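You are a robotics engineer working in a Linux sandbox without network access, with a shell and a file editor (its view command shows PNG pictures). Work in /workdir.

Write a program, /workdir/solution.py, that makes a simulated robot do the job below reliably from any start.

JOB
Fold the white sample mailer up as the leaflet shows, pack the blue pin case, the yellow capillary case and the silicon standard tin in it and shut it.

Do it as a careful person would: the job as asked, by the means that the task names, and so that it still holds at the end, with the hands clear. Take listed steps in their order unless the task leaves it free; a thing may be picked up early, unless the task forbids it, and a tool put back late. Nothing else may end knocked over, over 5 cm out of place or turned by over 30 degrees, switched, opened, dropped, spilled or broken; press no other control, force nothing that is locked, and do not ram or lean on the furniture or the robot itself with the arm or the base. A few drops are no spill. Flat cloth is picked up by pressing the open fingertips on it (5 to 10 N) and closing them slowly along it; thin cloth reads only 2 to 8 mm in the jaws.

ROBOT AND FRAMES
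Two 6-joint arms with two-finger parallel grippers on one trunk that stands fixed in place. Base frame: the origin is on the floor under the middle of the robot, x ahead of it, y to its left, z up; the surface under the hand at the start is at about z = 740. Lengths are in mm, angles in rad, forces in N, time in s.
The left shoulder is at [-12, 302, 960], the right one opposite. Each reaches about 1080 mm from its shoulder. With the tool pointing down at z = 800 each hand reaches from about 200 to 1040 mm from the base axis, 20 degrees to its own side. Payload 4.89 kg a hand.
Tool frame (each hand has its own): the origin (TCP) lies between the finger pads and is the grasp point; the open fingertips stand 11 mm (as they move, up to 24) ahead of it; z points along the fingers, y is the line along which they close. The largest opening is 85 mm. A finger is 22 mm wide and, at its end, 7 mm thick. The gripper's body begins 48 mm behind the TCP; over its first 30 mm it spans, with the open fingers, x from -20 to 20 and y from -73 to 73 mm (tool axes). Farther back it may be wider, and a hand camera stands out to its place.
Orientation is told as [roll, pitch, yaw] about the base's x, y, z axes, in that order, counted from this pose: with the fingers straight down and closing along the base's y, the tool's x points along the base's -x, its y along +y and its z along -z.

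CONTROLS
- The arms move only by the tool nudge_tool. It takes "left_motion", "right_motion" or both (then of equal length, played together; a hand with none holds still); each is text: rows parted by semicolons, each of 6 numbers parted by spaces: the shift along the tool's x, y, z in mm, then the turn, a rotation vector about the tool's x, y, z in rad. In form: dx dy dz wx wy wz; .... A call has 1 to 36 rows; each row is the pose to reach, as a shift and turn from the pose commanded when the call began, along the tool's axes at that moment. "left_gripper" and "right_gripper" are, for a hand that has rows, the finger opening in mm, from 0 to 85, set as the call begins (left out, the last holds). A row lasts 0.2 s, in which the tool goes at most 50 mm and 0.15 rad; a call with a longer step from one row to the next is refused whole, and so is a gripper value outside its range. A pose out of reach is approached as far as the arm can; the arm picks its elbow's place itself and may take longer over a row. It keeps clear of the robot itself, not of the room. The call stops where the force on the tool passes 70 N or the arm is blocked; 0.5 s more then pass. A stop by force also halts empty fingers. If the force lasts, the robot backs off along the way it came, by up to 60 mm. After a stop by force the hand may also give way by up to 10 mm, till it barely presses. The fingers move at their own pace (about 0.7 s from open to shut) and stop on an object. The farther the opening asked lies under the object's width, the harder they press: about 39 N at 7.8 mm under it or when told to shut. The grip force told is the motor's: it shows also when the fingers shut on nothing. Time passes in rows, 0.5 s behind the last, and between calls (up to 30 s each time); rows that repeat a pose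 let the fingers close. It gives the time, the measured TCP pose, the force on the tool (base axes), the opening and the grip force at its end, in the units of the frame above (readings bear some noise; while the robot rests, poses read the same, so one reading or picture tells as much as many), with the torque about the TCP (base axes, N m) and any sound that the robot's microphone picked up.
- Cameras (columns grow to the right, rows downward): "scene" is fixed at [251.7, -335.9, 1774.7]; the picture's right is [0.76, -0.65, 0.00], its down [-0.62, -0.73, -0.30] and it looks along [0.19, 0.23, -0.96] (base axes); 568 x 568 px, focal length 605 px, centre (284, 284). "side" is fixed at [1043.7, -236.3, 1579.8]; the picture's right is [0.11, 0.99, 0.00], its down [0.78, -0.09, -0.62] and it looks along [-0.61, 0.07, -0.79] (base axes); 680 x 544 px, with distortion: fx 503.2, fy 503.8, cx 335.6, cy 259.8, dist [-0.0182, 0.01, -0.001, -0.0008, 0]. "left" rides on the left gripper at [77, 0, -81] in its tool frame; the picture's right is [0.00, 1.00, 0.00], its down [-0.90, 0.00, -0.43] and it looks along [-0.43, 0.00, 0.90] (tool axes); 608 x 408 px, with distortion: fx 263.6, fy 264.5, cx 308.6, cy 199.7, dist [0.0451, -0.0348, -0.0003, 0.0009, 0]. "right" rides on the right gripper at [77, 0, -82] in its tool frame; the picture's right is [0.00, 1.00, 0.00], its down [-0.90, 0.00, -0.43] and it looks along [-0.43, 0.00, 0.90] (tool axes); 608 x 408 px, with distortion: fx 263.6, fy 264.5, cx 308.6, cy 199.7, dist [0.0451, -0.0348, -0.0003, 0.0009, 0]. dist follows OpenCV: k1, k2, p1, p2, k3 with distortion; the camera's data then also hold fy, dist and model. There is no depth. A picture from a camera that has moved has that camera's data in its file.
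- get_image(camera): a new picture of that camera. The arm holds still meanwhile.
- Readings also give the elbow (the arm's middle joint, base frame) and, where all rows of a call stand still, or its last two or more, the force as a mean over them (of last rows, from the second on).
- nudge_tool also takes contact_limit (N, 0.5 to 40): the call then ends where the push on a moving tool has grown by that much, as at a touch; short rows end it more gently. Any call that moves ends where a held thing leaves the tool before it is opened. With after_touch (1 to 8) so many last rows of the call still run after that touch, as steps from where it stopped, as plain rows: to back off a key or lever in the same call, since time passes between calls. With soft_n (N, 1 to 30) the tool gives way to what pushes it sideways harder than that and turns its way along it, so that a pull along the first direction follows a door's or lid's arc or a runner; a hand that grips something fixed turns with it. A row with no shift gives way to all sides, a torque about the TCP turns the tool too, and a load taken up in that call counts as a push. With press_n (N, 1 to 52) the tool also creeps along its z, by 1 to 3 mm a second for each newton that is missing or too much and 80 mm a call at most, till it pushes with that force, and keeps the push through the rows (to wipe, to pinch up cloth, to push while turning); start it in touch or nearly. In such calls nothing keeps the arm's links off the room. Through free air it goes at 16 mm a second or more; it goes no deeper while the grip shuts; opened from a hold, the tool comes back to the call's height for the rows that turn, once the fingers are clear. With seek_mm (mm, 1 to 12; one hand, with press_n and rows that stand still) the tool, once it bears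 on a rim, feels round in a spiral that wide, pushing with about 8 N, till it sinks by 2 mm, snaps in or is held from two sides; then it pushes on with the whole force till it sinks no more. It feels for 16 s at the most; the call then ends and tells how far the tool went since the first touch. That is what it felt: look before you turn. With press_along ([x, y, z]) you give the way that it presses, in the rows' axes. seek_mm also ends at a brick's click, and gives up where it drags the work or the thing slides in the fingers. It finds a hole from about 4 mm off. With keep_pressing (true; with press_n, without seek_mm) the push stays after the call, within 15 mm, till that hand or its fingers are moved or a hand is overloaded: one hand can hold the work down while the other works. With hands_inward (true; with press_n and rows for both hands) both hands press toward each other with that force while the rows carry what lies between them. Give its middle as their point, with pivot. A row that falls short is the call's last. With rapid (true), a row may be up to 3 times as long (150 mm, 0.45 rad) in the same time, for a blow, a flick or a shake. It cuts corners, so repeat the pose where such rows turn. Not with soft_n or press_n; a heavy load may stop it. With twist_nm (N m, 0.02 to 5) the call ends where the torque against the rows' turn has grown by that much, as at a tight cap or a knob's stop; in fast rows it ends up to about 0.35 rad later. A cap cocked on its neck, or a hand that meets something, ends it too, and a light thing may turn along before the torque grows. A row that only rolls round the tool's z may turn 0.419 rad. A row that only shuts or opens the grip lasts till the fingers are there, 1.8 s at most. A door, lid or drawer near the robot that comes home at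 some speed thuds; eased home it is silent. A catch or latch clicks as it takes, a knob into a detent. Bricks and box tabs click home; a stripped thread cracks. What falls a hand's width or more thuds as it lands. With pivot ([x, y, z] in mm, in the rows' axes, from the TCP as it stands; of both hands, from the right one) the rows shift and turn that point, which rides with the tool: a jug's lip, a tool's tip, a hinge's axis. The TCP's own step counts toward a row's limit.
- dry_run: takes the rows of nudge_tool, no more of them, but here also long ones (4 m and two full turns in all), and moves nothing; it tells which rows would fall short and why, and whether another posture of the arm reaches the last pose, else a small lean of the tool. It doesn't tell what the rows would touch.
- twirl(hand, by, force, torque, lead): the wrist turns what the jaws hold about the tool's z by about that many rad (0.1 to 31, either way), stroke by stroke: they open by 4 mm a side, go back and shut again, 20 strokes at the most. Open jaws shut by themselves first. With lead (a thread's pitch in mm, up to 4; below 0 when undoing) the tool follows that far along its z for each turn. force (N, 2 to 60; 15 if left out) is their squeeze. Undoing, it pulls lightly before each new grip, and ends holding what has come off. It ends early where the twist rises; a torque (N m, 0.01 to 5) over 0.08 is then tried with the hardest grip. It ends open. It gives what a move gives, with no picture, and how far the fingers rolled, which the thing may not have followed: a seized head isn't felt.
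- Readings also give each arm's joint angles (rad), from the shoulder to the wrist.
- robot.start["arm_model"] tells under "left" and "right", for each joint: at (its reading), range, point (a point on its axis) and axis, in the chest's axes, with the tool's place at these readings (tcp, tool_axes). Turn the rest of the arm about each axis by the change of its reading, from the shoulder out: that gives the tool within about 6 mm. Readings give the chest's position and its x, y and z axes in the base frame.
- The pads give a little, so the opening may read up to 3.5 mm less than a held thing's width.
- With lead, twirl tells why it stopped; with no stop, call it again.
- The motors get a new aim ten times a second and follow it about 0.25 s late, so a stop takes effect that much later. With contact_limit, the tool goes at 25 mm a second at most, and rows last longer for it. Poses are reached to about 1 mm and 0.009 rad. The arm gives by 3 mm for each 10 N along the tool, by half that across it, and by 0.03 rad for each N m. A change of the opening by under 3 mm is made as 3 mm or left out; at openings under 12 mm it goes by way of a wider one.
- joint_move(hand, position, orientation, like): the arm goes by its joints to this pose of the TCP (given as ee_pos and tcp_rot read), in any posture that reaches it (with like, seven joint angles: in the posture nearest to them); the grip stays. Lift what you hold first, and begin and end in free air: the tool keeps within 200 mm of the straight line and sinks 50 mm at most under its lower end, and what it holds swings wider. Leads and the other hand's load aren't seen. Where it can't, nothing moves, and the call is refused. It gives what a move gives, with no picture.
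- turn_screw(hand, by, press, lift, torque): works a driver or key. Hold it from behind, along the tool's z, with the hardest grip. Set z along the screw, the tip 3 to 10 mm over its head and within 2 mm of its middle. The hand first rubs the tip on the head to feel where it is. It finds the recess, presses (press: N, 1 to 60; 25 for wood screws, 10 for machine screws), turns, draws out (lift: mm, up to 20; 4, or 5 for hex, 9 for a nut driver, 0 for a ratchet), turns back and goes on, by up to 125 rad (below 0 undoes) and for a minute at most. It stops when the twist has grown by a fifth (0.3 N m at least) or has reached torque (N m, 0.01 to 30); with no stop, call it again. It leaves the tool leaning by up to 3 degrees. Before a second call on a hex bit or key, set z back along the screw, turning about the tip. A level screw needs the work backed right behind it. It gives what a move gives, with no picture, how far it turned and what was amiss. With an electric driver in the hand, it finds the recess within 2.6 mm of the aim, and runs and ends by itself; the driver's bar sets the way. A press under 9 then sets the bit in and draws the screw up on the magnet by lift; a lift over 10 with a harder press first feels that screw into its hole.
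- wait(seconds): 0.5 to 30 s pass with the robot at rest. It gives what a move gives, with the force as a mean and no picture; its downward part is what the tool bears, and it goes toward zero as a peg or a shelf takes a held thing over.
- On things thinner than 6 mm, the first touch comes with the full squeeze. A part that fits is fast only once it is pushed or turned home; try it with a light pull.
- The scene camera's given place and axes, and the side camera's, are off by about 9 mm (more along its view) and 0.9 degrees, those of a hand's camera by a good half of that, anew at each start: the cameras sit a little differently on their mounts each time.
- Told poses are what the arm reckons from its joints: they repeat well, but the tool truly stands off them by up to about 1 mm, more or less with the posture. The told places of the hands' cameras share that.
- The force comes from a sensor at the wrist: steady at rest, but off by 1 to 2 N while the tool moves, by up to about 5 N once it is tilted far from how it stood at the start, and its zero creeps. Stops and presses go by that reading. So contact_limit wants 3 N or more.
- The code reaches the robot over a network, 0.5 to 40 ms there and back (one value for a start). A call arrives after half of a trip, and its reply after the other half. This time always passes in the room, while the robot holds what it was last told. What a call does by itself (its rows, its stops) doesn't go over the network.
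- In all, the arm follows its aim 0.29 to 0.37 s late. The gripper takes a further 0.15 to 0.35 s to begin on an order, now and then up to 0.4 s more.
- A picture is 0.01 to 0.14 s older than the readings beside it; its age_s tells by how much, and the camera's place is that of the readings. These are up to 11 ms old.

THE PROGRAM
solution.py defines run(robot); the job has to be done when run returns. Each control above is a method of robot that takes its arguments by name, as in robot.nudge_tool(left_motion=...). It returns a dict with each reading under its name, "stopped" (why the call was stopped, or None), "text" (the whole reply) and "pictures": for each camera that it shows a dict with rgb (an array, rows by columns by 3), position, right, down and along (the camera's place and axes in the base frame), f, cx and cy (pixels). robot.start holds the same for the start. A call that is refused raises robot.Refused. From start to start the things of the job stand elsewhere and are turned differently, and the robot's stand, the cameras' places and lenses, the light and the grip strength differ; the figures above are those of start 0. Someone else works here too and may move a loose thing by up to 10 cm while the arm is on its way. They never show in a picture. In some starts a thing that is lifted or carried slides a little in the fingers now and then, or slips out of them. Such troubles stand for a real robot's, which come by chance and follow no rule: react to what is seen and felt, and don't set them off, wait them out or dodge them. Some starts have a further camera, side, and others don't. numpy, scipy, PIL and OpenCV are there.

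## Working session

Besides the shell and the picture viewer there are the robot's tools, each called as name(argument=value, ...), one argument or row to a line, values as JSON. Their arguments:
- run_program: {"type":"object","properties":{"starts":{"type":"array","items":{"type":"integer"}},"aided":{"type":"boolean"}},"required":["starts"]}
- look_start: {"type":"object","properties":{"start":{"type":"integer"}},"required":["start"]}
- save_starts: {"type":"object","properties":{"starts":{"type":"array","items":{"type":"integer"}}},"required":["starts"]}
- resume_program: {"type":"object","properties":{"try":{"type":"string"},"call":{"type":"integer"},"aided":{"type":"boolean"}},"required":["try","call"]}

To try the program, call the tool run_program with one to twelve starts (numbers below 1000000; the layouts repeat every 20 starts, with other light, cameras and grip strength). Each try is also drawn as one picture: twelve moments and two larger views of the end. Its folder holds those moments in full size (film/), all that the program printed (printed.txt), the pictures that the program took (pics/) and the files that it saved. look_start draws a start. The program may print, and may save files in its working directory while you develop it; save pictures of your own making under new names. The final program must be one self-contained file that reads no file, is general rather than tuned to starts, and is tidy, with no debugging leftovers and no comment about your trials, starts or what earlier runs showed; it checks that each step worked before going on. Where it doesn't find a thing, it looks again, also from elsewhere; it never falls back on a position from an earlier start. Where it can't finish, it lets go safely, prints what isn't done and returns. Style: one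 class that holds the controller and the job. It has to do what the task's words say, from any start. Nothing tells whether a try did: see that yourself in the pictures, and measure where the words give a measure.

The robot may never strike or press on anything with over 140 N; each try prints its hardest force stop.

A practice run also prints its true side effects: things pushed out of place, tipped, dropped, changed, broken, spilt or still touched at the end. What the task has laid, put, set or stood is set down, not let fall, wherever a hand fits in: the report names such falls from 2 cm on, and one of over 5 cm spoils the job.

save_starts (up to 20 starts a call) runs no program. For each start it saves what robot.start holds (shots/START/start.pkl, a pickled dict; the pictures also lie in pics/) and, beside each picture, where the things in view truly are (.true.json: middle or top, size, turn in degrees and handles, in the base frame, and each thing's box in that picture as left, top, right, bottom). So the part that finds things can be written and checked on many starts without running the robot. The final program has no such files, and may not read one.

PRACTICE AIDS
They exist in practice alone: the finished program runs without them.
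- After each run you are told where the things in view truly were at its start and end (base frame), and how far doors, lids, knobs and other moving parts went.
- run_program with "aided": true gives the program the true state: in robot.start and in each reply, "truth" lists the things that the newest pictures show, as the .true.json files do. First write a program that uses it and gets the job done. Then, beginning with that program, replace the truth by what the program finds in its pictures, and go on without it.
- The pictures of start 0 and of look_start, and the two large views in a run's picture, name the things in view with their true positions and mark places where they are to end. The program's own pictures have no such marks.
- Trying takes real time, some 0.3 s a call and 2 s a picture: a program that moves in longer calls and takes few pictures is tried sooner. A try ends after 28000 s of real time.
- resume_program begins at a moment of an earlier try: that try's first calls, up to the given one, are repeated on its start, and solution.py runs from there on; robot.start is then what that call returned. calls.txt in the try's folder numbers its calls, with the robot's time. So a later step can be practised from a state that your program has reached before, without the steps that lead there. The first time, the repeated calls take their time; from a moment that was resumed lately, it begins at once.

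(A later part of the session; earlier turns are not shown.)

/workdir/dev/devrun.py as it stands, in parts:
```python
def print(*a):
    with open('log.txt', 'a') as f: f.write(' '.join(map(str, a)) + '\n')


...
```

```bash
cd /workdir; cat dev/steps.py; cat dev/devrun.py; cat dev/mk.sh
```

```text
class Steps(Core):
    @property
    def heading(self):
        return np.degrees(np.arctan2(self.axes[1, 0], self.axes[0, 0]))

    def home(self, side):
        """A place high up on a hand's own side, from which its camera sees the mailer."""
        axes = tool()
        return self.origin + [-30, side * 230, 290] - axes @ tip(0), axes

    def park(self, *sides):
        paths = {}
        for side in sides:
            p, axes = self.aim[HAND[side]]
            end = self.home(side)
            paths[HAND[side]] = [(np.array([*(0.8 * p + 0.2 * end[0])[:2], max(p[2], TABLE + 220)]), axes), end]
        self.travel(paths)

    # ---- holding the card down

    def hold(self, hand, x, y, axes, opening):
        self.travel({hand: [self.at((x, y, z), axes, tip(opening)) for z in (230, 14)]}, {hand: opening})
        self.push(hand, [self.aim[hand]] * 5, -UP, 40, keep_pressing=True)
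        self.note('hold', hand)

    def let_go(self, hand, height=130):
        p, axes = self.measured(hand)
        self.aim[hand] = (p - 12 * UP, axes)
        self.move({hand: [(p + 10 * UP, axes), (p + height * UP, axes)]})
        self.settle(hand)

    def raise_edge(self, hand, hinge, flat, radius, axes, facing, newtons, last=72):
        """Lifts a flap that lies flat, by the friction of a fingertip pressed against its edge."""
        flat, facing = np.asarray(flat, float), unit(facing)
        corner = foremost(axes, facing)
        start = hinge + flat * radius - facing * 7
        self.travel({hand: [self.at([*start[:2], z], axes, corner) for z in (60, 5)]}, {hand: 0})
        self.move({hand: [self.at([*start[:2], -5], axes, corner)]}, step=2, contact_limit=4)
        self.note('touch', hand, self.where(hand, corner))
        self.push(hand, [self.aim[hand]] * 9, facing - 0.17 * UP, newtons)
        self.note('edge', hand, self.where(hand, corner))
        stages = last * np.array([0, 0.15, 0.4, 0.7, 1])
        for a0, a1 in zip(stages, stages[1:]):
            arc = [swing(hinge, flat, UP, radius, a)[0] for a in np.linspace(a0, a1, 2 + int(radius * np.radians(a1 - a0) / 3.5))]
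            middle = np.radians((a0 + a1) / 2)
            self.push(hand, [self.shifted(hand, q - arc[0]) for q in arc[1:]], np.cos(middle) * facing - np.sin(middle) * UP, newtons)
            q = self.where(hand, corner) - hinge
            self.note('arc', hand, np.hypot(q @ flat, q[2]), np.degrees(np.arctan2(q[2], q @ flat)))
        self.move({hand: [self.shifted(hand, 12 * UP), self.shifted(hand, 12 * UP + flat * (15 + radius * (1 - np.cos(np.radians(last)))))]})
        self.settle(hand)

    def carry_edge(self, hand, hinge, flat, radius, axes, facing, newtons, last):
        """Lifts a flap that lies flat, by the friction of a fingertip pressed against its side."""
        flat, facing = np.asarray(flat, float), unit(facing)
        corner = foremost(axes, facing) + foremost(axes, -flat) - tip(0)
        start = hinge + flat * radius - facing * 6
        self.travel({hand: [self.at([*start[:2], z], axes, corner) for z in (60, 5)]}, {hand: 0})
        self.move({hand: [self.at([*start[:2], -5], axes, corner)]}, step=2, contact_limit=4)
        self.note('touch', hand, self.where(hand, corner))
        self.push(hand, [self.aim[hand]] * 18, facing - 0.12 * UP, newtons)
        self.note('edge', hand, self.where(hand, corner))
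        for a0, a1, rows in ((0, 12, 10), (12, last, 26), (last, last * 0.55, 10)):
            arc = [swing(hinge, flat, UP, radius, a)[0] for a in np.linspace(a0, a1, rows + 1)]
            self.push(hand, [self.shifted(hand, q - arc[0]) for q in arc[1:]], facing, newtons)
            self.note('arc', hand, self.where(hand, corner)); self.show('arc')
        self.move({hand: [self.shifted(hand, -facing * 20)]}, step=5)
        self.settle(hand)

    def follow(self, hand, path, step=25):
        return self.move({hand: [self.at(*pose[1:]) for pose in path]}, step=step)

    # ---- paths

    @staticmethod
    def front_wall_path(side, angles):
        hinge = np.array([-51.5, side * 40, CARD / 2])
        for angle in angles:
            lean = np.interp(angle, [100, 146], [22, 28])
            axes = tool(0, -lean, 0)
            if angle + lean < 90:
                point = swing(hinge, (-1, 0, 0), UP, 68, angle)[0] + 13 * axes[:, 2]
            else:
                point = swing(hinge, (-1, 0, 0), UP, 55, angle)[0]
            yield angle, point, axes, tip(0) + [-11, 0, 0]

    @staticmethod
    def back_wall_path(side, angles):
        for angle in angles:
            lean = np.interp(angle, [65, 100, 120, 146], [22, 15, 25, 15])
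            axes = tool(side * np.interp(angle, [30, 60], [19, 0]), lean, side * np.interp(angle, [10, 55, 120, 135], [0, 25, 25, 10]))
            hinge = np.array([51.5, side * np.interp(angle, [30, 60, 120, 126, 136], [104, 98, 98, 65, 30]), CARD / 2])
            radius = np.interp(angle, [4, 25, 60, 95, 120, 126, 136], [144, 134, 128, 124, 116, 106, 57])
            yield angle, swing(hinge, (1, 0, 0), UP, radius, angle)[0], axes, tip(0) + [11, 0, 0]

    @staticmethod
    def ear_path(side, end, wall, angles):
        """end: -1 for the front wall's ear, 1 for the back wall's."""
        rise = np.array([end * np.cos(np.radians(wall)), 0, np.sin(np.radians(wall))])
        inward = np.array([-end * rise[2], 0, end * rise[0]])
        hinge = np.array([end * 51.5, side * 84.7, CARD / 2]) + 14 * rise
        for angle in angles:
            if end > 0:
                axes = tool(side * np.interp(angle, [45, 120], [-90, 0]), np.interp(angle, [-30, 0, 25, 50, 90, 160], [18, 12, -4, -16, -14, -18]),
                            side * np.interp(angle, [50, 90, 130, 160], [37, 27, 15, 8]))
                radius = np.interp(angle, [30, 90], [40, 33])
            else:
                axes = tool(0, np.interp(angle, [0, 60, 120], [-15, -10, 5]), side * np.interp(angle, [0, 60], [0, 12]))
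                radius = np.interp(angle, [40, 80, 130, 168], [35, 31, 31, 35])
            point, normal = swing(hinge, (0, side, 0), inward, radius, angle)
            yield angle, point, axes, foremost(axes, normal)

    # ---- the steps

    def fold_front_wall(self):
        side = (1 if self.heading > 0 else -1) * (1 if abs(self.heading) < 38 else -1)
        hand, other = HAND[side], HAND[-side]
        self.hold(other, 28, side * 10, tool(0, 30), 85)
        self.travel({hand: [self.at((-135, side * 50, 130), tool(), tip(0))]}, {hand: 0})
        self.locate(hand)
        self.raise_edge(hand, np.array([-51.5, side * 40, CARD / 2]), (-1, 0, 0), 68, tool(), (1, 0, 0), 15, 66)
        self.locate(hand)
        path = list(self.front_wall_path(side, np.linspace(21, 146, 18)))
        self.travel({hand: [self.at(path[0][1] + [-12, 0, z], *path[0][2:]) for z in (40, 0)]})
        self.follow(hand, path)
        self.wait(8)
        self.note('over', hand); self.show('over', other)
        self.follow(hand, self.front_wall_path(side, np.linspace(130, 65, 6)))
        self.settle(hand)
        self.park(side)
        self.let_go(other)
        self.park(-side)

    def fold_back_wall(self):
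        side = 1 if self.heading > 25 else -1
        hand, other = HAND[side], HAND[-side]
        self.locate(other)
        self.hold(other, -10, -side * 18, tool(0, -12), 85)
        axes = tool(side * -90)
        self.travel({hand: [self.at((235, side * 110, 150), axes, tip(0))]}, {hand: 0})
        self.locate(hand)
        self.carry_edge(hand, np.array([51.5, side * 72, CARD / 2]), (1, 0, 0), 180, axes, (0, -side, 0), 6.5, 100)
        self.show('raised', other)
        path = list(self.back_wall_path(side, np.linspace(28, 146, 25)))
        self.travel({hand: [self.shifted(hand, (40, side * 90, 20)), self.at(path[0][1] + [35, side * 20, 70], *path[0][2:]), self.at(path[0][1] + [25, 0, 0], *path[0][2:])]})
        self.let_go(other, 150)
        self.locate(other)
        self.hold(other, 0, -side * 195, tool(side * 60), 60)
        self.locate(hand)
        self.follow(hand, self.back_wall_path(side, np.linspace(28, 146, 25)))
        self.wait(8)
        self.note('over', hand); self.show('over', other)
        self.follow(hand, self.back_wall_path(side, np.linspace(140, 70, 12)))
        self.settle(hand)
        self.travel({hand: [self.shifted(hand, (0, side * 90, 30))]})
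        self.let_go(other, 150)
        self.park(1, -1)

    def fold_ears(self, side):
        hand, other = HAND[side], HAND[-side]
        self.locate(other)
        self.hold(other, 30, -side * 75, tool(0, -8), 85)
        for end in (1, -1):
            self.locate(hand)
            path = list(self.ear_path(side, end, 85, np.linspace(-30, 160 if end > 0 else 165, 16)))
            _, point, axes, offset = path[0]
            above = ([45, side * 25, 160], [20, side * 10, 50]) if end > 0 else ([-15, side * 10, 130], [-10, side * 5, 40])
            self.travel({hand: [self.at(point + shift, axes, offset) for shift in (*above, 0)]}, {hand: 0})
            self.follow(hand, path[1:])
            self.wait(2)
            self.note('over', hand); self.show('over', other)
            self.follow(hand, path[-3:6:-2])
            self.settle(hand)
            self.travel({hand: [self.shifted(hand, (-10 * (end > 0), side * 15, 30)), self.shifted(hand, (-30 * (end > 0), side * 40, 110))]})
            if end > 0:
                self.travel({hand: [self.at((-50, side * 150, 150), tool(), tip(0))]})
            self.show('ear', hand)
        if side > 0:
            self.set_walls(side)
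        self.let_go(other, 150)
        self.park(1, -1)

    def set_walls(self, side):
        hand = HAND[side]
        axes = tool(0, -10, side * 10)
        self.travel({hand: [self.at((x, side * 65, z), axes, foremost(axes, (1, 0, 0))) for x, z in ((-100, 130), (-90, 55), (-70, 55), (-52, 55), (-70, 55), (-85, 55), (-90, 130))]})
        self.show('front', hand)
        axes = tool(0, 0, side * 12)
        self.travel({hand: [self.at((x, side * y, z), axes, foremost(axes, (-1, 0, 0))) for x, y, z in
                            ((-20, 175, 170), (120, 175, 170), (120, 122, 125), (85, 122, 125), (58, 122, 125), (85, 122, 125), (100, 175, 160))]})
        self.show('back', hand)

    def fold_side(self, side):
        hand, other = HAND[side], HAND[-side]
        self.locate(other)
        self.hold(other, -8, -side * 8, tool(0, -8), 85)
        self.travel({hand: [self.at((-60, side * 215, 150), tool(), tip(0))]}, {hand: 0})
        self.locate(hand)
        self.carry_edge(hand, np.array([-46, side * 88, CARD / 2]), (0, side, 0), 122, tool(), (1, 0, 0), 5.5, 78)
        self.travel({hand: [self.shifted(hand, (-5, side * 30, 40))]})
        self.show('raised', hand)
        self.let_go(other, 110)
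        self.hold(other, -8, -side * 75, tool(0, -8), 85)
        self.locate(hand)
        axes, lead = tool(0, 0, side * 15), tip(45) + [0, -side * 29.5, 0]
        path = [swing(np.array([0, side * 88, CARD / 2]), (0, side, 0), UP, np.interp(a, [25, 80], [128, 100]), a)[0] for a in np.linspace(22, 90, 10)]
        self.travel({hand: [self.at(path[0] + [0, side * 25, z], axes, lead) for z in (90, 0)]}, {hand: 45})
        self.move({hand: [self.at(p, axes, lead) for p in path]}, step=14)
        self.note('up', hand); self.show('up', hand)
        for angles in ((10, 20, 30, 40, 50), (60, 70, 80, 90, 100)):
            path = [swing(np.array([0, side * 88, 69.25]), UP, (0, -side, 0), 32, a)[0] for a in angles]
            self.move({hand: [self.at(p, axes, lead) for p in path]}, step=6)
            self.note('over', hand); self.show('over', hand)
        for y, z, opening, lean in ((63, 48, 37, 8), (64, 34, 29, 0), (68, 22, 23, 0), (74, 14, 16, 0), (80, 12, 8, 0)):
            self.move({hand: [self.at((0, side * y, z), tool(0, 0, side * lean), tip(opening) + [0, -side * opening / 2, 0])] * 3}, {hand: opening}, step=5)
            self.note('pinch', hand); self.show('pinch', hand)
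        self.move({hand: [self.aim[hand]] * 4}, {hand: 30})
        self.travel({hand: [self.shifted(hand, (0, 0, 120))]})
        self.show('free', hand)
        self.let_go(other, 150)
        self.park(1, -1)

def print(*a):
    with open('log.txt', 'a') as f: f.write(' '.join(map(str, a)) + '\n')


class Dev(Steps):
    T = {}
    def look(self, cam):
        reply = self.robot.get_image(camera=cam)
        for t in reply.get('truth', []):
            self.T[t['name'].replace('white sample mailer', 'M')] = dict(t, when=self.now['clock'])
        return reply['pictures'][cam]

    def fresh(self):
        return {k: v for k, v in self.T.items() if v['when'] == self.now['clock']}

    def locate(self, cam):
        self.look(cam)
        for c in ('scene', 'left', 'right'):
            if 'M' not in self.fresh(): self.look(c)
        m = self.T['M']
        self.origin, self.axes = np.array([*m['centre'][:2], TABLE]), turn(UP, m['yaw'] + 90)
        self.report('loc')

    def report(self, tag):
        T = self.fresh(); m = T.get('M', {})
        short = lambda k: ''.join(w[0] if w in ('left', 'right', 'wall') else w[:3].title() for w in k[2:].split())
        print('%s t=%.0f' % (tag, self.now['clock']), m.get('centre'), m.get('yaw'), m.get('tilt') or '', ' '.join('%s=%.0f' % (short(k), v['now']) for k, v in sorted(T.items()) if 'now' in v and abs(v['now']) > 1.5))

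    def show(self, tag, *cams):
        for c in cams: self.look(c)
        self.look('scene')
        self.report(' ' + tag)

    def note(self, tag, hand, *values):
        import re
        np.set_printoptions(suppress=True)
        sound = re.findall(r'[^.\n]*(?:click|thud|crack|sound)[^.\n]*', self.now['text'])
        print('  ', tag, hand[0], 'F', np.round(self.force(hand), 1), 'w %.1f' % self.now[hand + '_grip_width'], *[np.round(v, 1) for v in values], *sound)

#!/bin/bash
# usage: mk.sh 'stage; stage'
cd /workdir
{ cat dev/core.py dev/steps.py dev/devrun.py; echo "def run(robot):"; echo "    j = Dev(robot); j.locate('scene')"; echo "$1" | sed 's/^/    /'; } > solution.py
python3 -c "import solution"
```

```bash
cd /workdir; cat dev/geo.py; cat dev/fake.py; cat dev/opt.py; cat dev/tools.py; cat dev/sheet.py; cat runs/022_start12/log.txt; cat runs/022_start12/calls.txt | cut -c1-150
```

```text
import numpy as np, pickle, glob, json, cv2
from scipy.spatial import cKDTree
from scipy.spatial.transform import Rotation as Rot
from scipy.optimize import least_squares
def mir(p): return [(x,-y) for x,y in p]
# name: parent, hinge point (flat), fold direction (outward unit), polygon (flat)
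PAN={'base':(None,None,None,[(-51.5,-88),(51.5,-88),(51.5,88),(-51.5,88)]),
 'front':('base',(-51.5,0),(-1,0),[(-51.5,-85),(-119.5,-85),(-119.5,85),(-51.5,85)]),
 'back':('base',(51.5,0),(1,0),[(51.5,-85),(119.5,-85),(119.5,85),(51.5,85)]),
 'lid':('back',(119.5,0),(1,0),[(119.5,-77),(219,-77),(219,77),(119.5,77)]),
 'tuck':('lid',(219,0),(1,0),[(219,-72),(262,-72),(275,-65),(280,-52),(280,52),(275,65),(262,72),(219,72)])}
for s,n in ((1,'L'),(-1,'R')):
    f=(lambda p:p) if s>0 else mir
    ear=[(54,84.7),(54,128),(58,132),(100,132),(115.7,105.7),(115.7,84.7)]
    PAN['be'+n]=('back',(0,s*84.7),(0,s),f(ear))
    PAN['fe'+n]=('front',(0,s*84.7),(0,s),f([(-x,y) for x,y in ear]))
    PAN['wing'+n]=('lid',(0,s*77),(0,s),f([(122,77),(126,92),(135,106),(150,124),(165,136),(193,136),(213,77)]))
    PAN['out'+n]=('base',(0,s*88),(0,s),f([(-53,88),(53,88),(53,156),(-53,156)]))
    PAN['top'+n]=('out'+n,(0,s*156),(0,s),f([(-53,156),(53,156),(53,163),(-53,163)]))
    PAN['in'+n]=('top'+n,(0,s*163),(0,s),f([(-48,163),(48,163),(45.5,229),(-45.5,229)]))
def fk(ang):
    T={}
    for n,(par,hp,d,poly) in PAN.items():
        if par is None: T[n]=(np.eye(3),np.array([0,0,1.25])); continue
        R=Rot.from_rotvec(np.cross([*d,0],[0,0,1])*np.radians(ang.get(n,0))).as_matrix(); h=np.array([*hp,0.])
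        Rp,tp=T[par]; T[n]=(Rp@R,tp+Rp@(h-R@h))
    return T
def polydist(xy,poly):
    poly=np.array(poly,float); a=poly; b=np.roll(poly,-1,0); e=b-a
    t=np.clip(((xy[:,None]-a)*e).sum(-1)/(e*e).sum(-1),0,1); d=np.linalg.norm(xy[:,None]-a-t[...,None]*e,axis=-1).min(1)
    cr=e[:,0]*(xy[:,None,1]-a[:,1])-e[:,1]*(xy[:,None,0]-a[:,0]); ins=(cr>=0).all(1)|(cr<=0).all(1)
    return np.where(ins,0,d)
def boxpts(lo,hi,d=4):
    g=[np.linspace(a,b,max(2,int(np.ceil((b-a)/d))+1)) for a,b in zip(lo,hi)]
    I=np.stack(np.meshgrid(*[np.arange(len(x)) for x in g],indexing='ij'),-1).reshape(-1,3)
    m=np.any((I==0)|(I==[len(x)-1 for x in g]),1); I=I[m]
    return np.stack([g[k][I[:,k]] for k in range(3)],1)
def link(a,b,r,hx,d=4):
    a,b=np.array(a,float),np.array(b,float); n=int(np.linalg.norm(b-a)/d)+2; P=[]
    for c in np.linspace(a,b,n):
        for t in np.linspace(0,2*np.pi,8,endpoint=False):
            for x in np.linspace(-hx,hx,4): P.append([x,c[0]+r*np.cos(t),c[1]+r*np.sin(t)])
    return np.array(P)
def cyl(r,z0,z1,d=6):
    return np.array([[r*np.cos(t),r*np.sin(t),z] for z in np.arange(z0,z1+.1,d) for t in np.linspace(0,2*np.pi,int(2*np.pi*r/d),endpoint=False)])
_g={}
def grip(w):
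    w=round(w)
    if w in _g: return _g[w]
    a=w/2-5.7; J1=np.array([13.2+a,60.9+np.sqrt(57.49**2-a*a)]); J2=J1+[18,-6.5]; tip=J1[1]+44.5
    q=np.radians(46*(1-w/85)); D=np.array([30.6,54.9])+np.array([[np.cos(q),-np.sin(q)],[np.sin(q),np.cos(q)]])@[31.5,-3.76]
    pad=boxpts([-11,w/2,tip-37.5],[11,w/2+7,tip],3); 
    rest=np.vstack([boxpts([-11,w/2+7,tip-37.5],[11,w/2+12,tip-8],4),link(J1,J2,6,13),link((w/2+10,tip-34),J2,6,13),link((w/2+9,tip-11),J2+[3,0],3,11),link(J2,D,6,13),link(D,(30.6,54.9),6,13),link((13.2,60.9),J1,6,19.5)])
    both=lambda P:np.vstack([P,P*[1,-1,1]])-[0,0,138.2]
    body=np.vstack([boxpts([-20,-37.5,60],[20,37.5,75],5),boxpts([-15,-10,75],[15,10,88],5),boxpts([-60,-22,23],[-37,22,63],5),cyl(37.5,0,60),cyl(45,-160,0,10),boxpts([20,-15,15],[70,15,30],6)])-[0,0,138.2]
    _g[w]={'pad':both(pad),'link':both(rest),'body':body,'cam':boxpts([62,-22,-117],[100,22,-78],5)}
    return _g[w]
def hand(p,R,w): return {k:p+v@R.T for k,v in grip(w).items()}
def clear(H,ang,skip=(),thr=8):
    """H: hand parts in box frame. returns sorted list of near contacts"""
    T=fk(ang); out=[]
    for k,P in H.items():
        z=P[:,2].min()
        if z<thr and (k,'table') not in skip: out.append((round(z,1),k,'table'))
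        for n,(R,t) in T.items():
            if (k,n) in skip: continue
            L=(P-t)@R; m=np.abs(L[:,2])<thr+2
            if m.any():
                d=np.hypot(polydist(L[m,:2],PAN[n][3]),L[m,2]).min()-1.25
                if d<thr: out.append((round(d,1),k,n))
    return sorted(out)
def handhand(A,B):
    a=np.vstack(list(A.values())); b=np.vstack(list(B.values())); return cKDTree(a).query(b)[0].min()
class Arm:
    def __init__(s,start,h):
        m=start['arm_model'][h]; s.i=[0,1,3,4,5,6]
        s.q0=np.array(m['at'])[s.i]; s.rng=np.array(m['range'])[s.i]; C=np.array(start['chest position'])
        s.pt=np.array(m['point'])[s.i]+C; s.ax=np.array(m['axis'])[s.i]; s.tcp=np.array(m['tcp'])+C; s.Rt=np.array(m['tool_axes']).T
    def fk(s,q):
        R=np.eye(3); t=np.zeros(3); P=[]
        for k in range(6):
            P.append(R@s.pt[k]+t); Rk=Rot.from_rotvec(s.ax[k]*(q[k]-s.q0[k])).as_matrix()
            t=t+R@(s.pt[k]-Rk@s.pt[k]); R=R@Rk
        return R@s.tcp+t,R@s.Rt,np.array(P)
    def ik(s,p,R,q=None):
        def f(q):
            a,b,_=s.fk(q); return np.r_[(a-p)/200,Rot.from_matrix(b@R.T).as_rotvec()]
        r=least_squares(f,s.q0 if q is None else q,method='lm'); return r.x,np.linalg.norm(r.fun)
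def layout(n):
    T={}
    for f in glob.glob(f'/workdir/shots/{n}/pics/*.true.json'):
        for t in json.load(open(f))['things']: T[t['name']]=t
    return pickle.load(open(f'/workdir/shots/{n}/start.pkl','rb')),T
def armpts(arm,q):
    p,R,P=arm.fk(q); w3=P[5]-100*R[:,2]; u=(P[4]-P[3])/np.linalg.norm(P[4]-P[3]); v=(w3-P[4])/np.linalg.norm(w3-P[4])
    seg={'fore':(P[2],P[3]),'w1':(P[3]-20*u,P[4]),'w2':(P[4]-20*v,w3),'w3':(w3-20*R[:,2],P[5]+30*R[:,2])}
    return {k:np.linspace(a,b,int(np.linalg.norm(b-a)/10)+2) for k,(a,b) in seg.items()}
def armdist(A,B):
    return min((cKDTree(a).query(b)[0].min(),i,j) for i,a in A.items() for j,b in B.items())
import sys; sys.path.insert(0,'/workdir/dev')
from geo import *
import importlib.util
D=np.diag([-1.,1,-1])
def rod(a,t):
    K=np.array([[0,-a[2],a[1]],[a[2],0,-a[0]],[-a[1],a[0],0]]); return np.eye(3)+np.sin(t)*K+(1-np.cos(t))*K@K
class FArm(Arm):
    def fk(s,q):
        R=np.eye(3); t=np.zeros(3); P=[]; s.A=[]
        for k in range(6):
            P.append(R@s.pt[k]+t); a=s.ax[k]/np.linalg.norm(s.ax[k]); s.A.append(R@a); Rk=rod(a,q[k]-s.q0[k])
            t=t+R@(s.pt[k]-Rk@s.pt[k]); R=R@Rk
        return R@s.tcp+t,R@s.Rt,np.array(P)
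    def ik(s,p,R,q):
        q=q.copy()
        for i in range(6):
            a,b,P=s.fk(q); E=R@b.T; e=np.r_[(p-a)/200,0.5*np.array([E[2,1]-E[1,2],E[0,2]-E[2,0],E[1,0]-E[0,1]])]
            if np.linalg.norm(e)<2e-3: break
            A=np.array(s.A); J=np.vstack([np.cross(A,a-P).T/200,A.T]); q+=np.linalg.solve(J.T@J+1e-4*np.eye(6),J.T@e)
        return q,np.linalg.norm(e)
class Fake:
    class Refused(Exception): pass
    def __init__(s,n,dang=0):
        s.start,s.T=layout(n); s.arm={h:FArm(s.start,h) for h in ('left','right')}; s.q={h:a.q0.copy() for h,a in s.arm.items()}
        s.pose={h:(np.array(s.start[h+'_ee_pos'],float),Rot.from_euler('xyz',s.start[h+'_tcp_rot']).as_matrix()@D) for h in s.arm}
        s.w={h:85 for h in s.arm}; s.worst={}; s.stage=''; s.t=0; s.geo={}
        m=s.T['white sample mailer']; a=np.radians(m['yaw']+90); s.c=np.array(m['centre'][:2]); s.a=a
        P=np.vstack([v[3] for v in PAN.values()]); s.xmax=(P[:,0]*np.cos(a)-P[:,1]*np.sin(a)).max()+s.c[0]
        for h in s.arm: s.update(h)
    def update(s,h):
        s.q[h],e=s.arm[h].ik(*s.pose[h],s.q[h]); H=hand(*s.pose[h],s.w[h]); s.geo[h]=(armpts(s.arm[h],s.q[h]),np.vstack(list(H.values()))[::5]); return e
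    def rec(s,k,v,info=''):
        k=(s.stage,k)
        if k not in s.worst or v<s.worst[k][0]: s.worst[k]=(v,info,s.t)
    def obst(s,P):
        out={}
        t=s.T.get('mailer leaflet'); 
        if t:
            b=np.radians(t['yaw']+90); d=P[:,:2]-t['centre'][:2]; u=d@[np.cos(b),np.sin(b)]+96.5; v=np.abs(d@[-np.sin(b),np.cos(b)])-210
        else: u=P[:,0]-s.xmax; v=np.abs(P[:,1]+100)-260
        z=P[:,2]-740; out['stand']=np.max([(z*193-u*265)/328-5,v,z-265,-u],0).min()
        for k in ('laundry basket','dispatch board','standards board'):
            t=s.T.get(k)
            if t:
                b=np.radians(t['yaw']); d=P[:,:2]-t['centre'][:2]
                out[k[:8]]=np.max([np.abs(d@[np.cos(b),np.sin(b)])-t['size'][0]/2,np.abs(d@[-np.sin(b),np.cos(b)])-t['size'][1]/2,z-(90 if k[0]=='l' else 24)],0).min()
        return out
    def nudge_tool(s,**a):
        rows={h:np.array([[float(x) for x in r.split()] for r in a[h+'_motion'].split(';')]) for h in s.arm if h+'_motion' in a}
        base=dict(s.pose); n=len(next(iter(rows.values()))); assert n<=36; stopped=None
        for h in rows: s.w[h]=a.get(h+'_gripper',s.w[h])
        for i in range(n):
            s.t+=0.2
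            for h,r in rows.items():
                p0,R0=base[h]; p=p0+R0@r[i,:3]; R=R0@Rot.from_rotvec(r[i,3:]).as_matrix()
                if 'press_along' in a and i==n-1 and not r.any(): p=p+R0@np.array(a['press_along'])*8
                assert np.linalg.norm(p-s.pose[h][0])<=58.1
                s.pose[h]=(p,R)
                if 'contact_limit' in a and (grip(s.w[h])['pad']@R.T+p)[:,2].min()<740.5: stopped='as much as was asked'
                e=s.update(h); q=s.q[h]; g=s.arm[h].rng
                m=np.minimum(q-g[:,0],g[:,1]-q); s.rec('joint',np.degrees(m.min()) if e<0.01 else -99,h[0]+str(m.argmin()))
                s.rec('wristsing',np.degrees(np.arcsin(abs(np.sin(q[4])))),h[0])
                for k,v in s.obst(s.geo[h][1]).items(): s.rec(k,v,h[0])
                A=np.vstack([v for k,v in s.geo[h][0].items() if k!='w3'])
                for k,v in s.obst(A).items(): s.rec(k,v-55,h[0]+'arm')
                s.rec('armz',A[:,2].min()-740-55,h[0])
            (a1,h1),(a2,h2)=s.geo['left'],s.geo['right']
            d=min((np.linalg.norm(x[::2,None]-y[::2],axis=-1).min()-(115 if 'fore' in (i,j) else 100),i+j) for i,x in a1.items() for j,y in a2.items()); s.rec('arms',*d)
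            t1,t2=cKDTree(h1),cKDTree(h2); s.rec('hands',t1.query(h2[::2],distance_upper_bound=100)[0].min())
            s.rec('armhand',min(t1.query(np.vstack([a2['fore'],a2['w1'],a2['w2']]),distance_upper_bound=200)[0].min(),t2.query(np.vstack([a1['fore'],a1['w1'],a1['w2']]),distance_upper_bound=200)[0].min())-60)
            if stopped: break
        s.t+=0.5
        return s.reply(stopped)
    def reply(s,stopped=None):
        r={'stopped':stopped,'text':'','clock':s.t}
        for h,(p,R) in s.pose.items(): r.update({h+'_ee_pos':p,h+'_tcp_rot':Rot.from_matrix(R@D).as_euler('xyz'),h+'_ft_force':[0,0,0],h+'_grip_width':s.w[h],h+'_grasp_force':0})
        return r
    def wait(s,seconds): s.t+=seconds; return s.reply()
LIM={'joint':10,'wristsing':20,'stand':20,'laundry ':10,'dispatch':3,'standard':3,'arms':25,'hands':15,'armhand':25,'armz':30}
def check(n,script,src):
    g={}; exec(src,g); g['print']=lambda *a:None
    f=Fake(n)
    class J(g['Steps']):
        def locate(s,*a,**k): pass
        def show(s,*a): pass
        def note(s,*a): pass
    j=J(f); j.origin=np.array([*f.c,740.]); j.axes=rod([0,0,1],f.a); g['j']=j
    for l in script:
        f.stage=l[2:22]; exec(l,g)
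    return '%d(%.0f) t=%.0f '%(n,np.degrees(f.a),f.t)+' | '.join('%s %s %.0f %s@%.0f'%(k[0],k[1],*v) for k,v in f.worst.items() if v[0]<LIM[k[1]])
if __name__=='__main__':
    from multiprocessing import Pool
    src=open('/workdir/dev/core.py').read()+open('/workdir/dev/steps.py').read()
    ns=range(20) if len(sys.argv)<3 else eval(sys.argv[2])
    with Pool(2) as p:
        for r in p.starmap(check,[(n,sys.argv[1].split('; '),src) for n in ns]): print(r)
import sys; sys.path.insert(0,'/workdir/dev')
exec(open('/workdir/dev/core.py').read())
import geo, fake, itertools, pickle
from multiprocessing import Pool
M=np.diag([1,-1,1.])
W=[]
for n,h in ((0,'right'),(15,'left'),(10,'left')):
    f=fake.Fake(n); W.append((f.arm[h],np.array([*f.c,740.]),fake.rod([0,0,1],f.a),h))
def elbow(p,ax):
    m=199
    for arm,o,B,h in W:
        P,A=(p,ax) if h=='right' else (M@p,M@ax@M)
        m=min(m,np.linalg.norm((o+B@(P-A[:,2]*238)-arm.pt[0])[:2])-330)
    return m
g0=geo.grip(0); G=np.vstack([v[::3] for v in g0.values()]); F=np.vstack([g0['pad'],g0['link']]); F=F[F[:,2]>-45]
def dist(P,T,names):
    d=99
    for n in names:
        R,t=T[n]; L=(P-t)@R; m=np.abs(L[:,2])<18
        if m.any(): d=min(d,np.hypot(geo.polydist(L[m,:2],geo.PAN[n][3]),L[m,2]).min()-1.25)
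    return d
def stage(args):
    end,a,r,grid=args; wall=76 if end>0 else 85; side=-1
    rise=np.array([end*np.cos(np.radians(wall)),0,np.sin(np.radians(wall))]); inward=np.array([-end*rise[2],0,end*rise[0]])
    h0=np.array([end*51.5,side*84.7,1.25]); u=np.cos(np.radians(a))*np.array([0,side,0])+np.sin(np.radians(a))*inward
    T=geo.fk(dict(front=86,back=76,**({'beR':max(a,0),'feR':-7} if end>0 else {'feR':max(a,0),'beR':87}))); out=[]
    for y,b,o,z in grid:
        pt,nrm=swing(h0+z*rise,(0,side,0),inward,r,a)
        ax=tool(side*y,b,side*o)
        p=pt-ax@tip(0); p=p+u*(r-((p+ax@(tip(0)-[0,0,max(0,45-z)*0.5])-h0)@u))
        Q=p+F@ax.T-h0; R_,H_=Q@u,Q@rise; m=(R_>0)&(R_<47)&(H_<np.minimum(64.2,64.2-(R_-21)*0.597)); d=np.where(m,(Q+h0-pt)@nrm,-99); k=d.argmax()
        p=p-nrm*d[k]; P=p+G@ax.T
        c=dist(P,T,['wingR','lid','tuck','back','front','beR' if end<0 else 'feR']+(['beR' if end>0 else 'feR'] if a<-10 else []))
        out.append((c,R_[k],H_[k],-P[P[:,2]<95,1].min(),P[:,2].min(),elbow(p,ax),*(p+ax@tip(0))))
    return np.array(out)
if __name__=='__main__':
    end=int(sys.argv[1]); A=np.array([-15,0,8,16,24,32,40,50,62,80,100,120,140,160])
    grid=list(itertools.product(range(-135,136,15),range(-30,19,6) if end>0 else range(-24,19,6),range(0,43,6),(14,28,40)))
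    with Pool(2) as p: R=p.map(stage,[(end,a,np.interp(a,[30,90],[38,34]) if end>0 else np.interp(a,[40,80,130,168],[36,30,30,34]),grid) for a in A])
    g=np.array(grid,float)
    gs=(g/[15,6,6,12]).astype(np.float32); step=((gs[:,None]-gs[None])**2).sum(-1); step=0.5*step+1000*(step>9)
    def cost(r): return 2*np.maximum(0,10-r[:,0])**2+300*(r[:,0]<1)+0.3*np.maximum(0,27-r[:,1])**2+0.0015*r[:,2]**2+0.03*np.maximum(0,r[:,3]-225)**2+0.03*np.maximum(0,-40-r[:,5])**2+np.maximum(0,7-r[:,4])**2+0.001*(g[:,1]**2+g[:,2]**2)+0.0002*g[:,0]**2
    c=cost(R[0]); bp=[]
    for r in R[1:]:
        t=c[None]+step; bp.append(t.argmin(1)); c=t.min(1)+cost(r)
    k=[c.argmin()]
    for b in bp[::-1]: k.append(b[k[-1]])
    for a,i,r in zip(A,k[::-1],R): print(end,a,grid[i],'clear %.0f contact r %.0f h %.0f Y %.0f z %.0f reach %.0f tip %.0f %.0f %.0f'%tuple(r[i]))
import numpy as np, cv2, json, glob, os
def loadpic(path):
    d=json.load(open(path.replace('.png','.json'))); d={k:(np.array(v) if isinstance(v,list) else v) for k,v in d.items()}
    d['rgb']=cv2.imread(path)[:,:,::-1].copy(); return d
def project(pic,P):
    P=np.asarray(P,float); d=P-pic['position']
    z=d@pic['along']; x=(d@pic['right'])/z; y=(d@pic['down'])/z
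    if 'dist' in pic:
        k1,k2,p1,p2,k3=pic['dist']; r2=np.minimum(x*x+y*y,2.5); k=1+k1*r2+k2*r2**2+k3*r2**3
        x,y=x*k+2*p1*x*y+p2*(r2+2*x*x), y*k+p1*(r2+2*y*y)+2*p2*x*y
    return np.stack([pic['f']*x+pic['cx'],pic.get('fy',pic['f'])*y+pic['cy']],-1)
def ortho(pic,c,ang,xr,yr,z,res):
    X=np.arange(xr[1],xr[0],-res); Y=np.arange(yr[1],yr[0],-res); XX,YY=np.meshgrid(X,Y,indexing='ij')
    ca,sa=np.cos(ang),np.sin(ang)
    P=np.stack([c[0]+ca*XX-sa*YY,c[1]+sa*XX+ca*YY,XX*0+z],-1); uv=project(pic,P).astype(np.float32)
    return cv2.remap(pic['rgb'],uv[...,0],uv[...,1],cv2.INTER_CUBIC)
import sys,cv2,numpy as np,glob
# sheet.py run name[:x0,y0,x1,y1] ...  -> /tmp/s.png
run=glob.glob('/workdir/runs/'+sys.argv[1]+'*')[0]; ims=[]; H=int(sys.argv[2]); cols=int(sys.argv[3])
for a in sys.argv[4:]:
    n,*c=a.split(':'); f=sorted(glob.glob(f'{run}/pics/{n}*.png'))[0]; im=cv2.imread(f)
    if c: x0,y0,x1,y1=map(int,c[0].split(',')); im=im[y0:y1,x0:x1]
    im=cv2.resize(im,None,fx=H/im.shape[0],fy=H/im.shape[0],interpolation=cv2.INTER_CUBIC); cv2.putText(im,f.split('/')[-1][:-4],(4,14),0,0.5,(0,255,255),1); ims.append(im)
W=max(i.shape[1] for i in ims); ims=[np.pad(i,((0,0),(0,W-i.shape[1]),(0,0))) for i in ims]
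while len(ims)%cols: ims.append(ims[0]*0)
cv2.imwrite('/tmp/s.png',np.vstack([np.hstack(ims[k:k+cols]) for k in range(0,len(ims),cols)]))
loc t=108 [469.0, 17.0, 742.0] -88.0  lFroEar=-7 rFroEar=-7
loc t=108 [469.0, 17.0, 742.0] -88.0  lFroEar=-7 rFroEar=-7
   hold l F [-7.7  2.4 38.2] w 85.6
loc t=113 [469.0, 17.0, 741.0] -88.0  Bacw=79 Frow=84 lFroEar=-7
   over r F [0.3 0.7 0.9] w 0.0
 over t=124 [469.0, 17.0, 741.0] -88.0  Bacw=72 Frow=84 lFroEar=-7 rBacEar=153 rFroEar=-7
 ear t=132 [469.0, 17.0, 741.0] -88.0  Bacw=72 Frow=84 lFroEar=-7 rFroEar=-7
loc t=132 [469.0, 17.0, 741.0] -88.0  Bacw=72 Frow=84 lFroEar=-7 rFroEar=-7
   over r F [ 2.1 -0.2  0.4] w 0.0
 over t=140 [472.0, 19.0, 741.0] -88.0  Bacw=72 Frow=76 lFroEar=-7 rBacEar=85 rFroEar=164
 ear t=143 [472.0, 19.0, 741.0] -88.0  Bacw=72 Frow=70 lFroEar=-7 rFroEar=80
loc t=148 [471.0, 19.0, 742.0] -88.0  lFroEar=-7 rBacEar=85 rFroEar=80
   hold r F [-9.3 -1.9 36. ] w 85.1
loc t=152 [471.0, 19.0, 742.0] -88.0  Bacw=73 Frow=70 rBacEar=86 rFroEar=80
   over l F [-0.5  0.6 -1.3] w 0.0
 over t=164 [471.0, 18.0, 742.0] -87.0  Bacw=74 Frow=70 lBacEar=156 lFroEar=-7 rBacEar=87 rFroEar=80
 ear t=171 [471.0, 18.0, 742.0] -87.0  Bacw=74 Frow=70 lFroEar=-7 rBacEar=87 rFroEar=80
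loc t=171 [471.0, 18.0, 742.0] -87.0  Bacw=74 Frow=70 lFroEar=-7 rBacEar=87 rFroEar=80
   over l F [ 0.9 -0.4  0. ] w 0.0
 over t=179 [475.0, 17.0, 742.0] -88.0  Bacw=75 Frow=75 lBacEar=87 lFroEar=166 rBacEar=89 rFroEar=80
 ear t=182 [475.0, 17.0, 742.0] -88.0  Bacw=76 Frow=68 lFroEar=80 rBacEar=89 rFroEar=80
 front t=185 [475.0, 17.0, 742.0] -88.0  Bacw=76 Frow=82 lBacEar=87 lFroEar=80 rBacEar=89 rFroEar=80
 back t=189 [475.0, 17.0, 742.0] -88.0  Bacw=76 Frow=82 lBacEar=87 lLidWin=3 rBacEar=90 rFroEar=80
 end t=192 [475.0, 17.0, 741.0] -88.0  lBacEar=87 lFroEar=80 lLidWin=3 rBacEar=86 rFroEar=80
loc t=192 [475.0, 17.0, 741.0] -88.0  lBacEar=87 lFroEar=80 lLidWin=3 rBacEar=86 rFroEar=80
   hold l F [-4.3  4.4 35.8] w 86.0
loc t=200 [475.0, 17.0, 741.0] -88.0  Bacw=76 Frow=82 lBacEar=87 lFroEar=80 lLidWin=3 rBacEar=85 rFroEar=80
   touch r F [ 0.6 -0.   1.1] w 0.0 [ -52.3 -209.9    0.1]
   edge r F [-4.6  0.1  3.3] w 0.0 [ -44.2 -209.8    0. ]
   arc r F [-3.7  1.  -0.7] w 0.0 [ -42.2 -207.6   23.4]
 arc t=210 [476.0, 17.0, 741.0] -87.0  Bacw=76 Frow=82 lBacEar=87 lFroEar=80 rBacEar=85 rFroEar=80 rInnw=3 rOutw=8 rwTop=4
   arc r F [-5.6 -1.8  2.3] w 0.0 [ -42.5 -115.   118.8]
 arc t=215 [476.0, 17.0, 741.0] -87.0  Bacw=76 Frow=82 lBacEar=87 lFroEar=80 rBacEar=85 rFroEar=85 rInnw=6 rOutw=70 rwTop=6
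   arc r F [-3.3  1.1  0. ] w 0.0 [ -41.  -177.7   81.8]
 arc t=218 [476.0, 17.0, 741.0] -87.0  Bacw=76 Frow=82 lBacEar=87 lFroEar=80 rBacEar=85 rFroEar=85 rInnw=3 rOutw=38 rwTop=3
 raised t=220 [476.0, 17.0, 741.0] -87.0  Bacw=76 Frow=82 lBacEar=87 lFroEar=80 rBacEar=85 rFroEar=85 rOutw=31
   hold l F [-6.1  4.5 36.8] w 85.6
loc t=226 [473.0, 17.0, 741.0] -86.0  Bacw=76 Frow=86 lBacEar=87 lFroEar=81 lLidWin=3
   up r F [ 0.8 -0.5  0.2] w 44.4
 up t=232 [473.0, 17.0, 741.0] -86.0  Frow=86 lBacEar=87 lFroEar=81 rBacEar=89 rFroEar=89 rInnw=5 rOutw=88 rwTop=6
   over r F [-0.  -1.6  2.6] w 44.4
 over t=234 [473.0, 17.0, 741.0] -86.0  Frow=86 lBacEar=87 lFroEar=81 rBacEar=91 rFroEar=93 rInnw=12 rOutw=90 rwTop=35
   over r F [1.1 0.1 4. ] w 44.9
 over t=235 [473.0, 17.0, 741.0] -86.0  Frow=86 lBacEar=87 lFroEar=81 rBacEar=93 rFroEar=92 rInnw=64 rOutw=90 rwTop=53
   pinch r F [1.4 0.8 3.1] w 37.3
 pinch t=237 [473.0, 17.0, 741.0] -86.0  Frow=86 lBacEar=87 lFroEar=81 rBacEar=89 rFroEar=92 rInnw=72 rOutw=88 rwTop=69
   pinch r F [0.4 1.3 2.5] w 29.7
 pinch t=238 [473.0, 17.0, 741.0] -86.0  Frow=86 lBacEar=87 lFroEar=81 rBacEar=89 rFroEar=91 rInnw=90 rOutw=89 rwTop=66
   pinch r F [0.2 2.5 2.8] w 23.9
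 pinch t=240 [473.0, 17.0, 741.0] -86.0  Bacw=76 Frow=86 lBacEar=87 lFroEar=81 rBacEar=89 rFroEar=90 rInnw=103 rOutw=89 rwTop=63
   pinch r F [-0.1  4.1  4.9] w 16.8
 pinch t=242 [473.0, 17.0, 741.0] -86.0  Bacw=76 Frow=86 lBacEar=87 lFroEar=81 rBacEar=90 rFroEar=89 rInnw=110 rOutw=90 rwTop=62
   pinch r F [2.1 0.9 0.5] w 9.9
 pinch t=243 [473.0, 17.0, 741.0] -86.0  Bacw=77 Frow=86 lBacEar=87 lFroEar=81 rBacEar=90 rFroEar=90 rInnw=120 rOutw=90 rwTop=60
 free t=246 [473.0, 17.0, 741.0] -86.0  Bacw=77 Frow=86 lBacEar=87 lFroEar=81 rInnw=66 rwTop=35
 end t=249 [473.0, 17.0, 741.0] -86.0  lBacEar=87 lFroEar=81 lLidWin=3 rFroEar=90 rInnw=66 rOutw=51 rwTop=35
1 0.1 s get_image
2 1.7 s nudge_tool
3 4.8 s nudge_tool
4 6.4 s nudge_tool
5 8.5 s nudge_tool
6 8.5 s get_image
7 9.9 s nudge_tool
8 11.4 s nudge_tool
9 12.2 s nudge_tool
10 14.6 s nudge_tool
11 16.2 s nudge_tool
12 17.8 s nudge_tool
13 19.3 s nudge_tool
14 20.9 s nudge_tool
15 22.1 s nudge_tool
16 22.1 s get_image
17 23.5 s nudge_tool
18 27.7 s nudge_tool
19 36.2 s wait
20 36.2 s get_image
21 36.2 s get_image
22 38.0 s nudge_tool
23 41.3 s nudge_tool
24 42.7 s nudge_tool
25 45.0 s nudge_tool
26 45.0 s get_image
27 45.1 s get_image
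28 48.1 s nudge_tool
29 49.7 s nudge_tool
30 53.5 s nudge_tool
31 53.5 s get_image
32 55.1 s nudge_tool
33 56.5 s nudge_tool
34 60.7 s nudge_tool
35 63.3 s nudge_tool
36 63.3 s get_image
37 69.1 s nudge_tool
38 69.2 s get_image
39 71.8 s nudge_tool
40 71.8 s get_image
41 73.4 s nudge_tool
42 73.4 s get_image
43 73.4 s get_image
44 77.8 s nudge_tool
45 79.4 s nudge_tool
46 79.4 s get_image
47 82.8 s nudge_tool
48 85.0 s nudge_tool
49 85.0 s get_image
50 91.2 s nudge_tool
51 99.7 s wait
52 99.7 s get_image
53 99.7 s get_image
54 103.1 s nudge_tool
55 104.5 s nudge_tool
56 105.4 s nudge_tool
57 108.4 s nudge_tool
58 108.4 s get_image
59 108.4 s get_image
60 111.2 s nudge_tool
61 112.8 s nudge_tool
62 112.8 s get_image
63 117.0 s nudge_tool
64 121.8 s nudge_tool
65 124.3 s wait
66 124.3 s get_image
67 124.3 s get_image
68 127.2 s nudge_tool
69 129.4 s nudge_tool
70 132.2 s nudge_tool
71 132.2 s get_image
72 132.2 s get_image
73 132.2 s get_image
74 134.2 s nudge_tool
75 137.8 s nudge_tool
76 140.3 s wait
77 140.4 s get_image
78 140.4 s get_image
79 141.8 s nudge_tool
80 143.2 s nudge_tool
81 143.2 s get_image
82 143.2 s get_image
83 144.8 s nudge_tool
84 147.6 s nudge_tool
85 147.6 s get_image
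86 150.4 s nudge_tool
87 152.0 s nudge_tool
88 152.0 s get_image
89 156.8 s nudge_tool
90 161.6 s nudge_tool
91 164.2 s wait
92 164.2 s get_image
93 164.2 s get_image
94 167.0 s nudge_tool
95 168.4 s nudge_tool
96 171.2 s nudge_tool
97 171.2 s get_image
98 171.2 s get_image
99 171.2 s get_image
100 173.2 s nudge_tool
101 176.8 s nudge_tool
102 179.3 s wait
103 179.3 s get_image
104 179.3 s get_image
105 180.7 s nudge_tool
106 182.1 s nudge_tool
107 182.1 s get_image
108 182.2 s get_image
109 185.0 s nudge_tool
110 185.0 s get_image
111 185.0 s get_image
112 188.6 s nudge_tool
113 188.6 s get_image
114 188.6 s get_image
115 190.2 s nudge_tool
116 192.2 s nudge_tool
117 192.2 s get_image
118 192.2 s get_image
119 192.2 s get_image
120 192.2 s get_image
121 196.1 s nudge_tool
122 197.7 s nudge_tool
123 199.6 s nudge_tool
124 199.6 s get_image
125 201.2 s nudge_tool
126 202.8 s nudge_tool
127 206.9 s nudge_tool
128 209.6 s nudge_tool
129 209.6 s get_image
130 215.4 s nudge_tool
131 215.4 s get_image
132 218.0 s nudge_tool
133 218.0 s get_image
134 219.4 s nudge_tool
135 220.4 s nudge_tool
136 220.4 s get_image
137 220.4 s get_image
138 221.8 s nudge_tool
139 224.4 s nudge_tool
140 226.0 s nudge_tool
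141 226.0 s get_image
142 227.8 s nudge_tool
143 232.0 s nudge_tool
144 232.0 s get_image
145 232.0 s get_image
146 233.6 s nudge_tool
147 233.6 s get_image
148 233.6 s get_image
149 235.2 s nudge_tool
150 235.2 s get_image
151 235.2 s get_image
152 236.8 s nudge_tool
153 236.8 s get_image
154 236.8 s get_image
155 238.4 s nudge_tool
156 238.5 s get_image
157 238.5 s get_image
158 240.1 s nudge_tool
159 240.1 s get_image
160 240.1 s get_image
161 241.5 s nudge_tool
162 241.5 s get_image
163 241.5 s get_image
164 242.8 s nudge_tool
165 242.8 s get_image
166 242.8 s get_image
167 244.6 s nudge_tool
168 245.8 s nudge_tool
169 245.8 s get_image
170 245.8 s get_image
171 247.4 s nudge_tool
172 249.2 s nudge_tool
173 249.2 s get_image
174 249.2 s get_image
175 249.3 s get_image
```

View /workdir/start0/pics/000_scene.png

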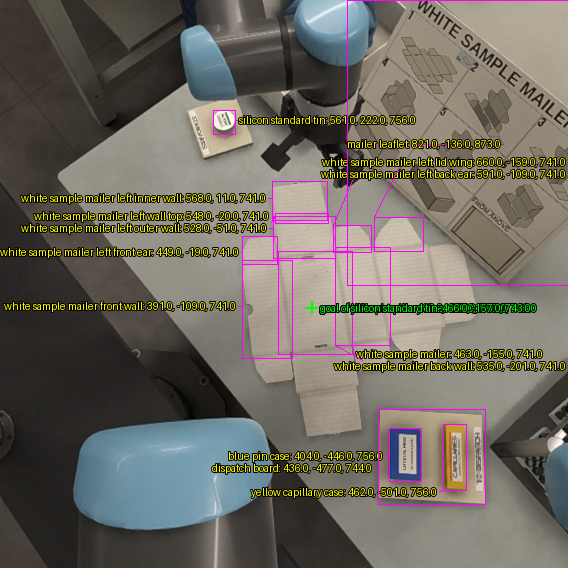

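```bash
cd /workdir; ls runs/022_start12/pics | tail -40 | tr '\n' ' '; ls runs/022_start12; python3 - <<'E'
import sys; sys.path.insert(0,'dev')
from tools import *
import glob,json
for n in (3,12,5,7):
    for f in glob.glob(f'shots/{n}/pics/*scene.true.json'):
        for t in json.load(open(f))['things']:
            if 'leaflet' in t['name']: print(n,t)
E
```

```text
170_scene.json 170_scene.png 172_right.json 172_right.png 173_scene.json 173_scene.png 175_right.json 175_right.png 176_scene.json 176_scene.png 178_right.json 178_right.png 179_scene.json 179_scene.png 181_right.json 181_right.png 182_scene.json 182_scene.png 184_right.json 184_right.png 185_scene.json 185_scene.png 187_right.json 187_right.png 188_scene.json 188_scene.png 190_right.json 190_right.png 191_scene.json 191_scene.png 194_right.json 194_right.png 195_scene.json 195_scene.png 198_left.json 198_left.png 199_right.json 199_right.png 200_scene.json 200_scene.png calls.txt
film
film.png
log.txt
pics
printed.txt
solution.py
3 {'name': 'mailer leaflet', 'centre': [766.0, -88.0, 873.0], 'size': [420.0, 193.0, 265.0], 'yaw': -89.0, 'tilt': 0, 'foot_top_z': [740.0, 1005.0], 'box': [210, 47, 440, 199]}
7 {'name': 'mailer leaflet', 'centre': [754.0, -136.0, 873.0], 'size': [420.0, 193.0, 265.0], 'yaw': -93.0, 'tilt': 0, 'foot_top_z': [740.0, 1005.0], 'box': [176, 0, 397, 191]}
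```

```bash
cd /workdir; python3 - <<'E'
import cv2,numpy as np
a=cv2.imread('shots/3/pics/000_scene.png')[30:220,195:455]; a=cv2.resize(a,None,fx=4,fy=4,interpolation=cv2.INTER_CUBIC)
cv2.imwrite('/tmp/a.png',a)
E
python3 dev/sheet.py 022 330 3 172 178 184 190 194 198
```

```text
(no output)
```

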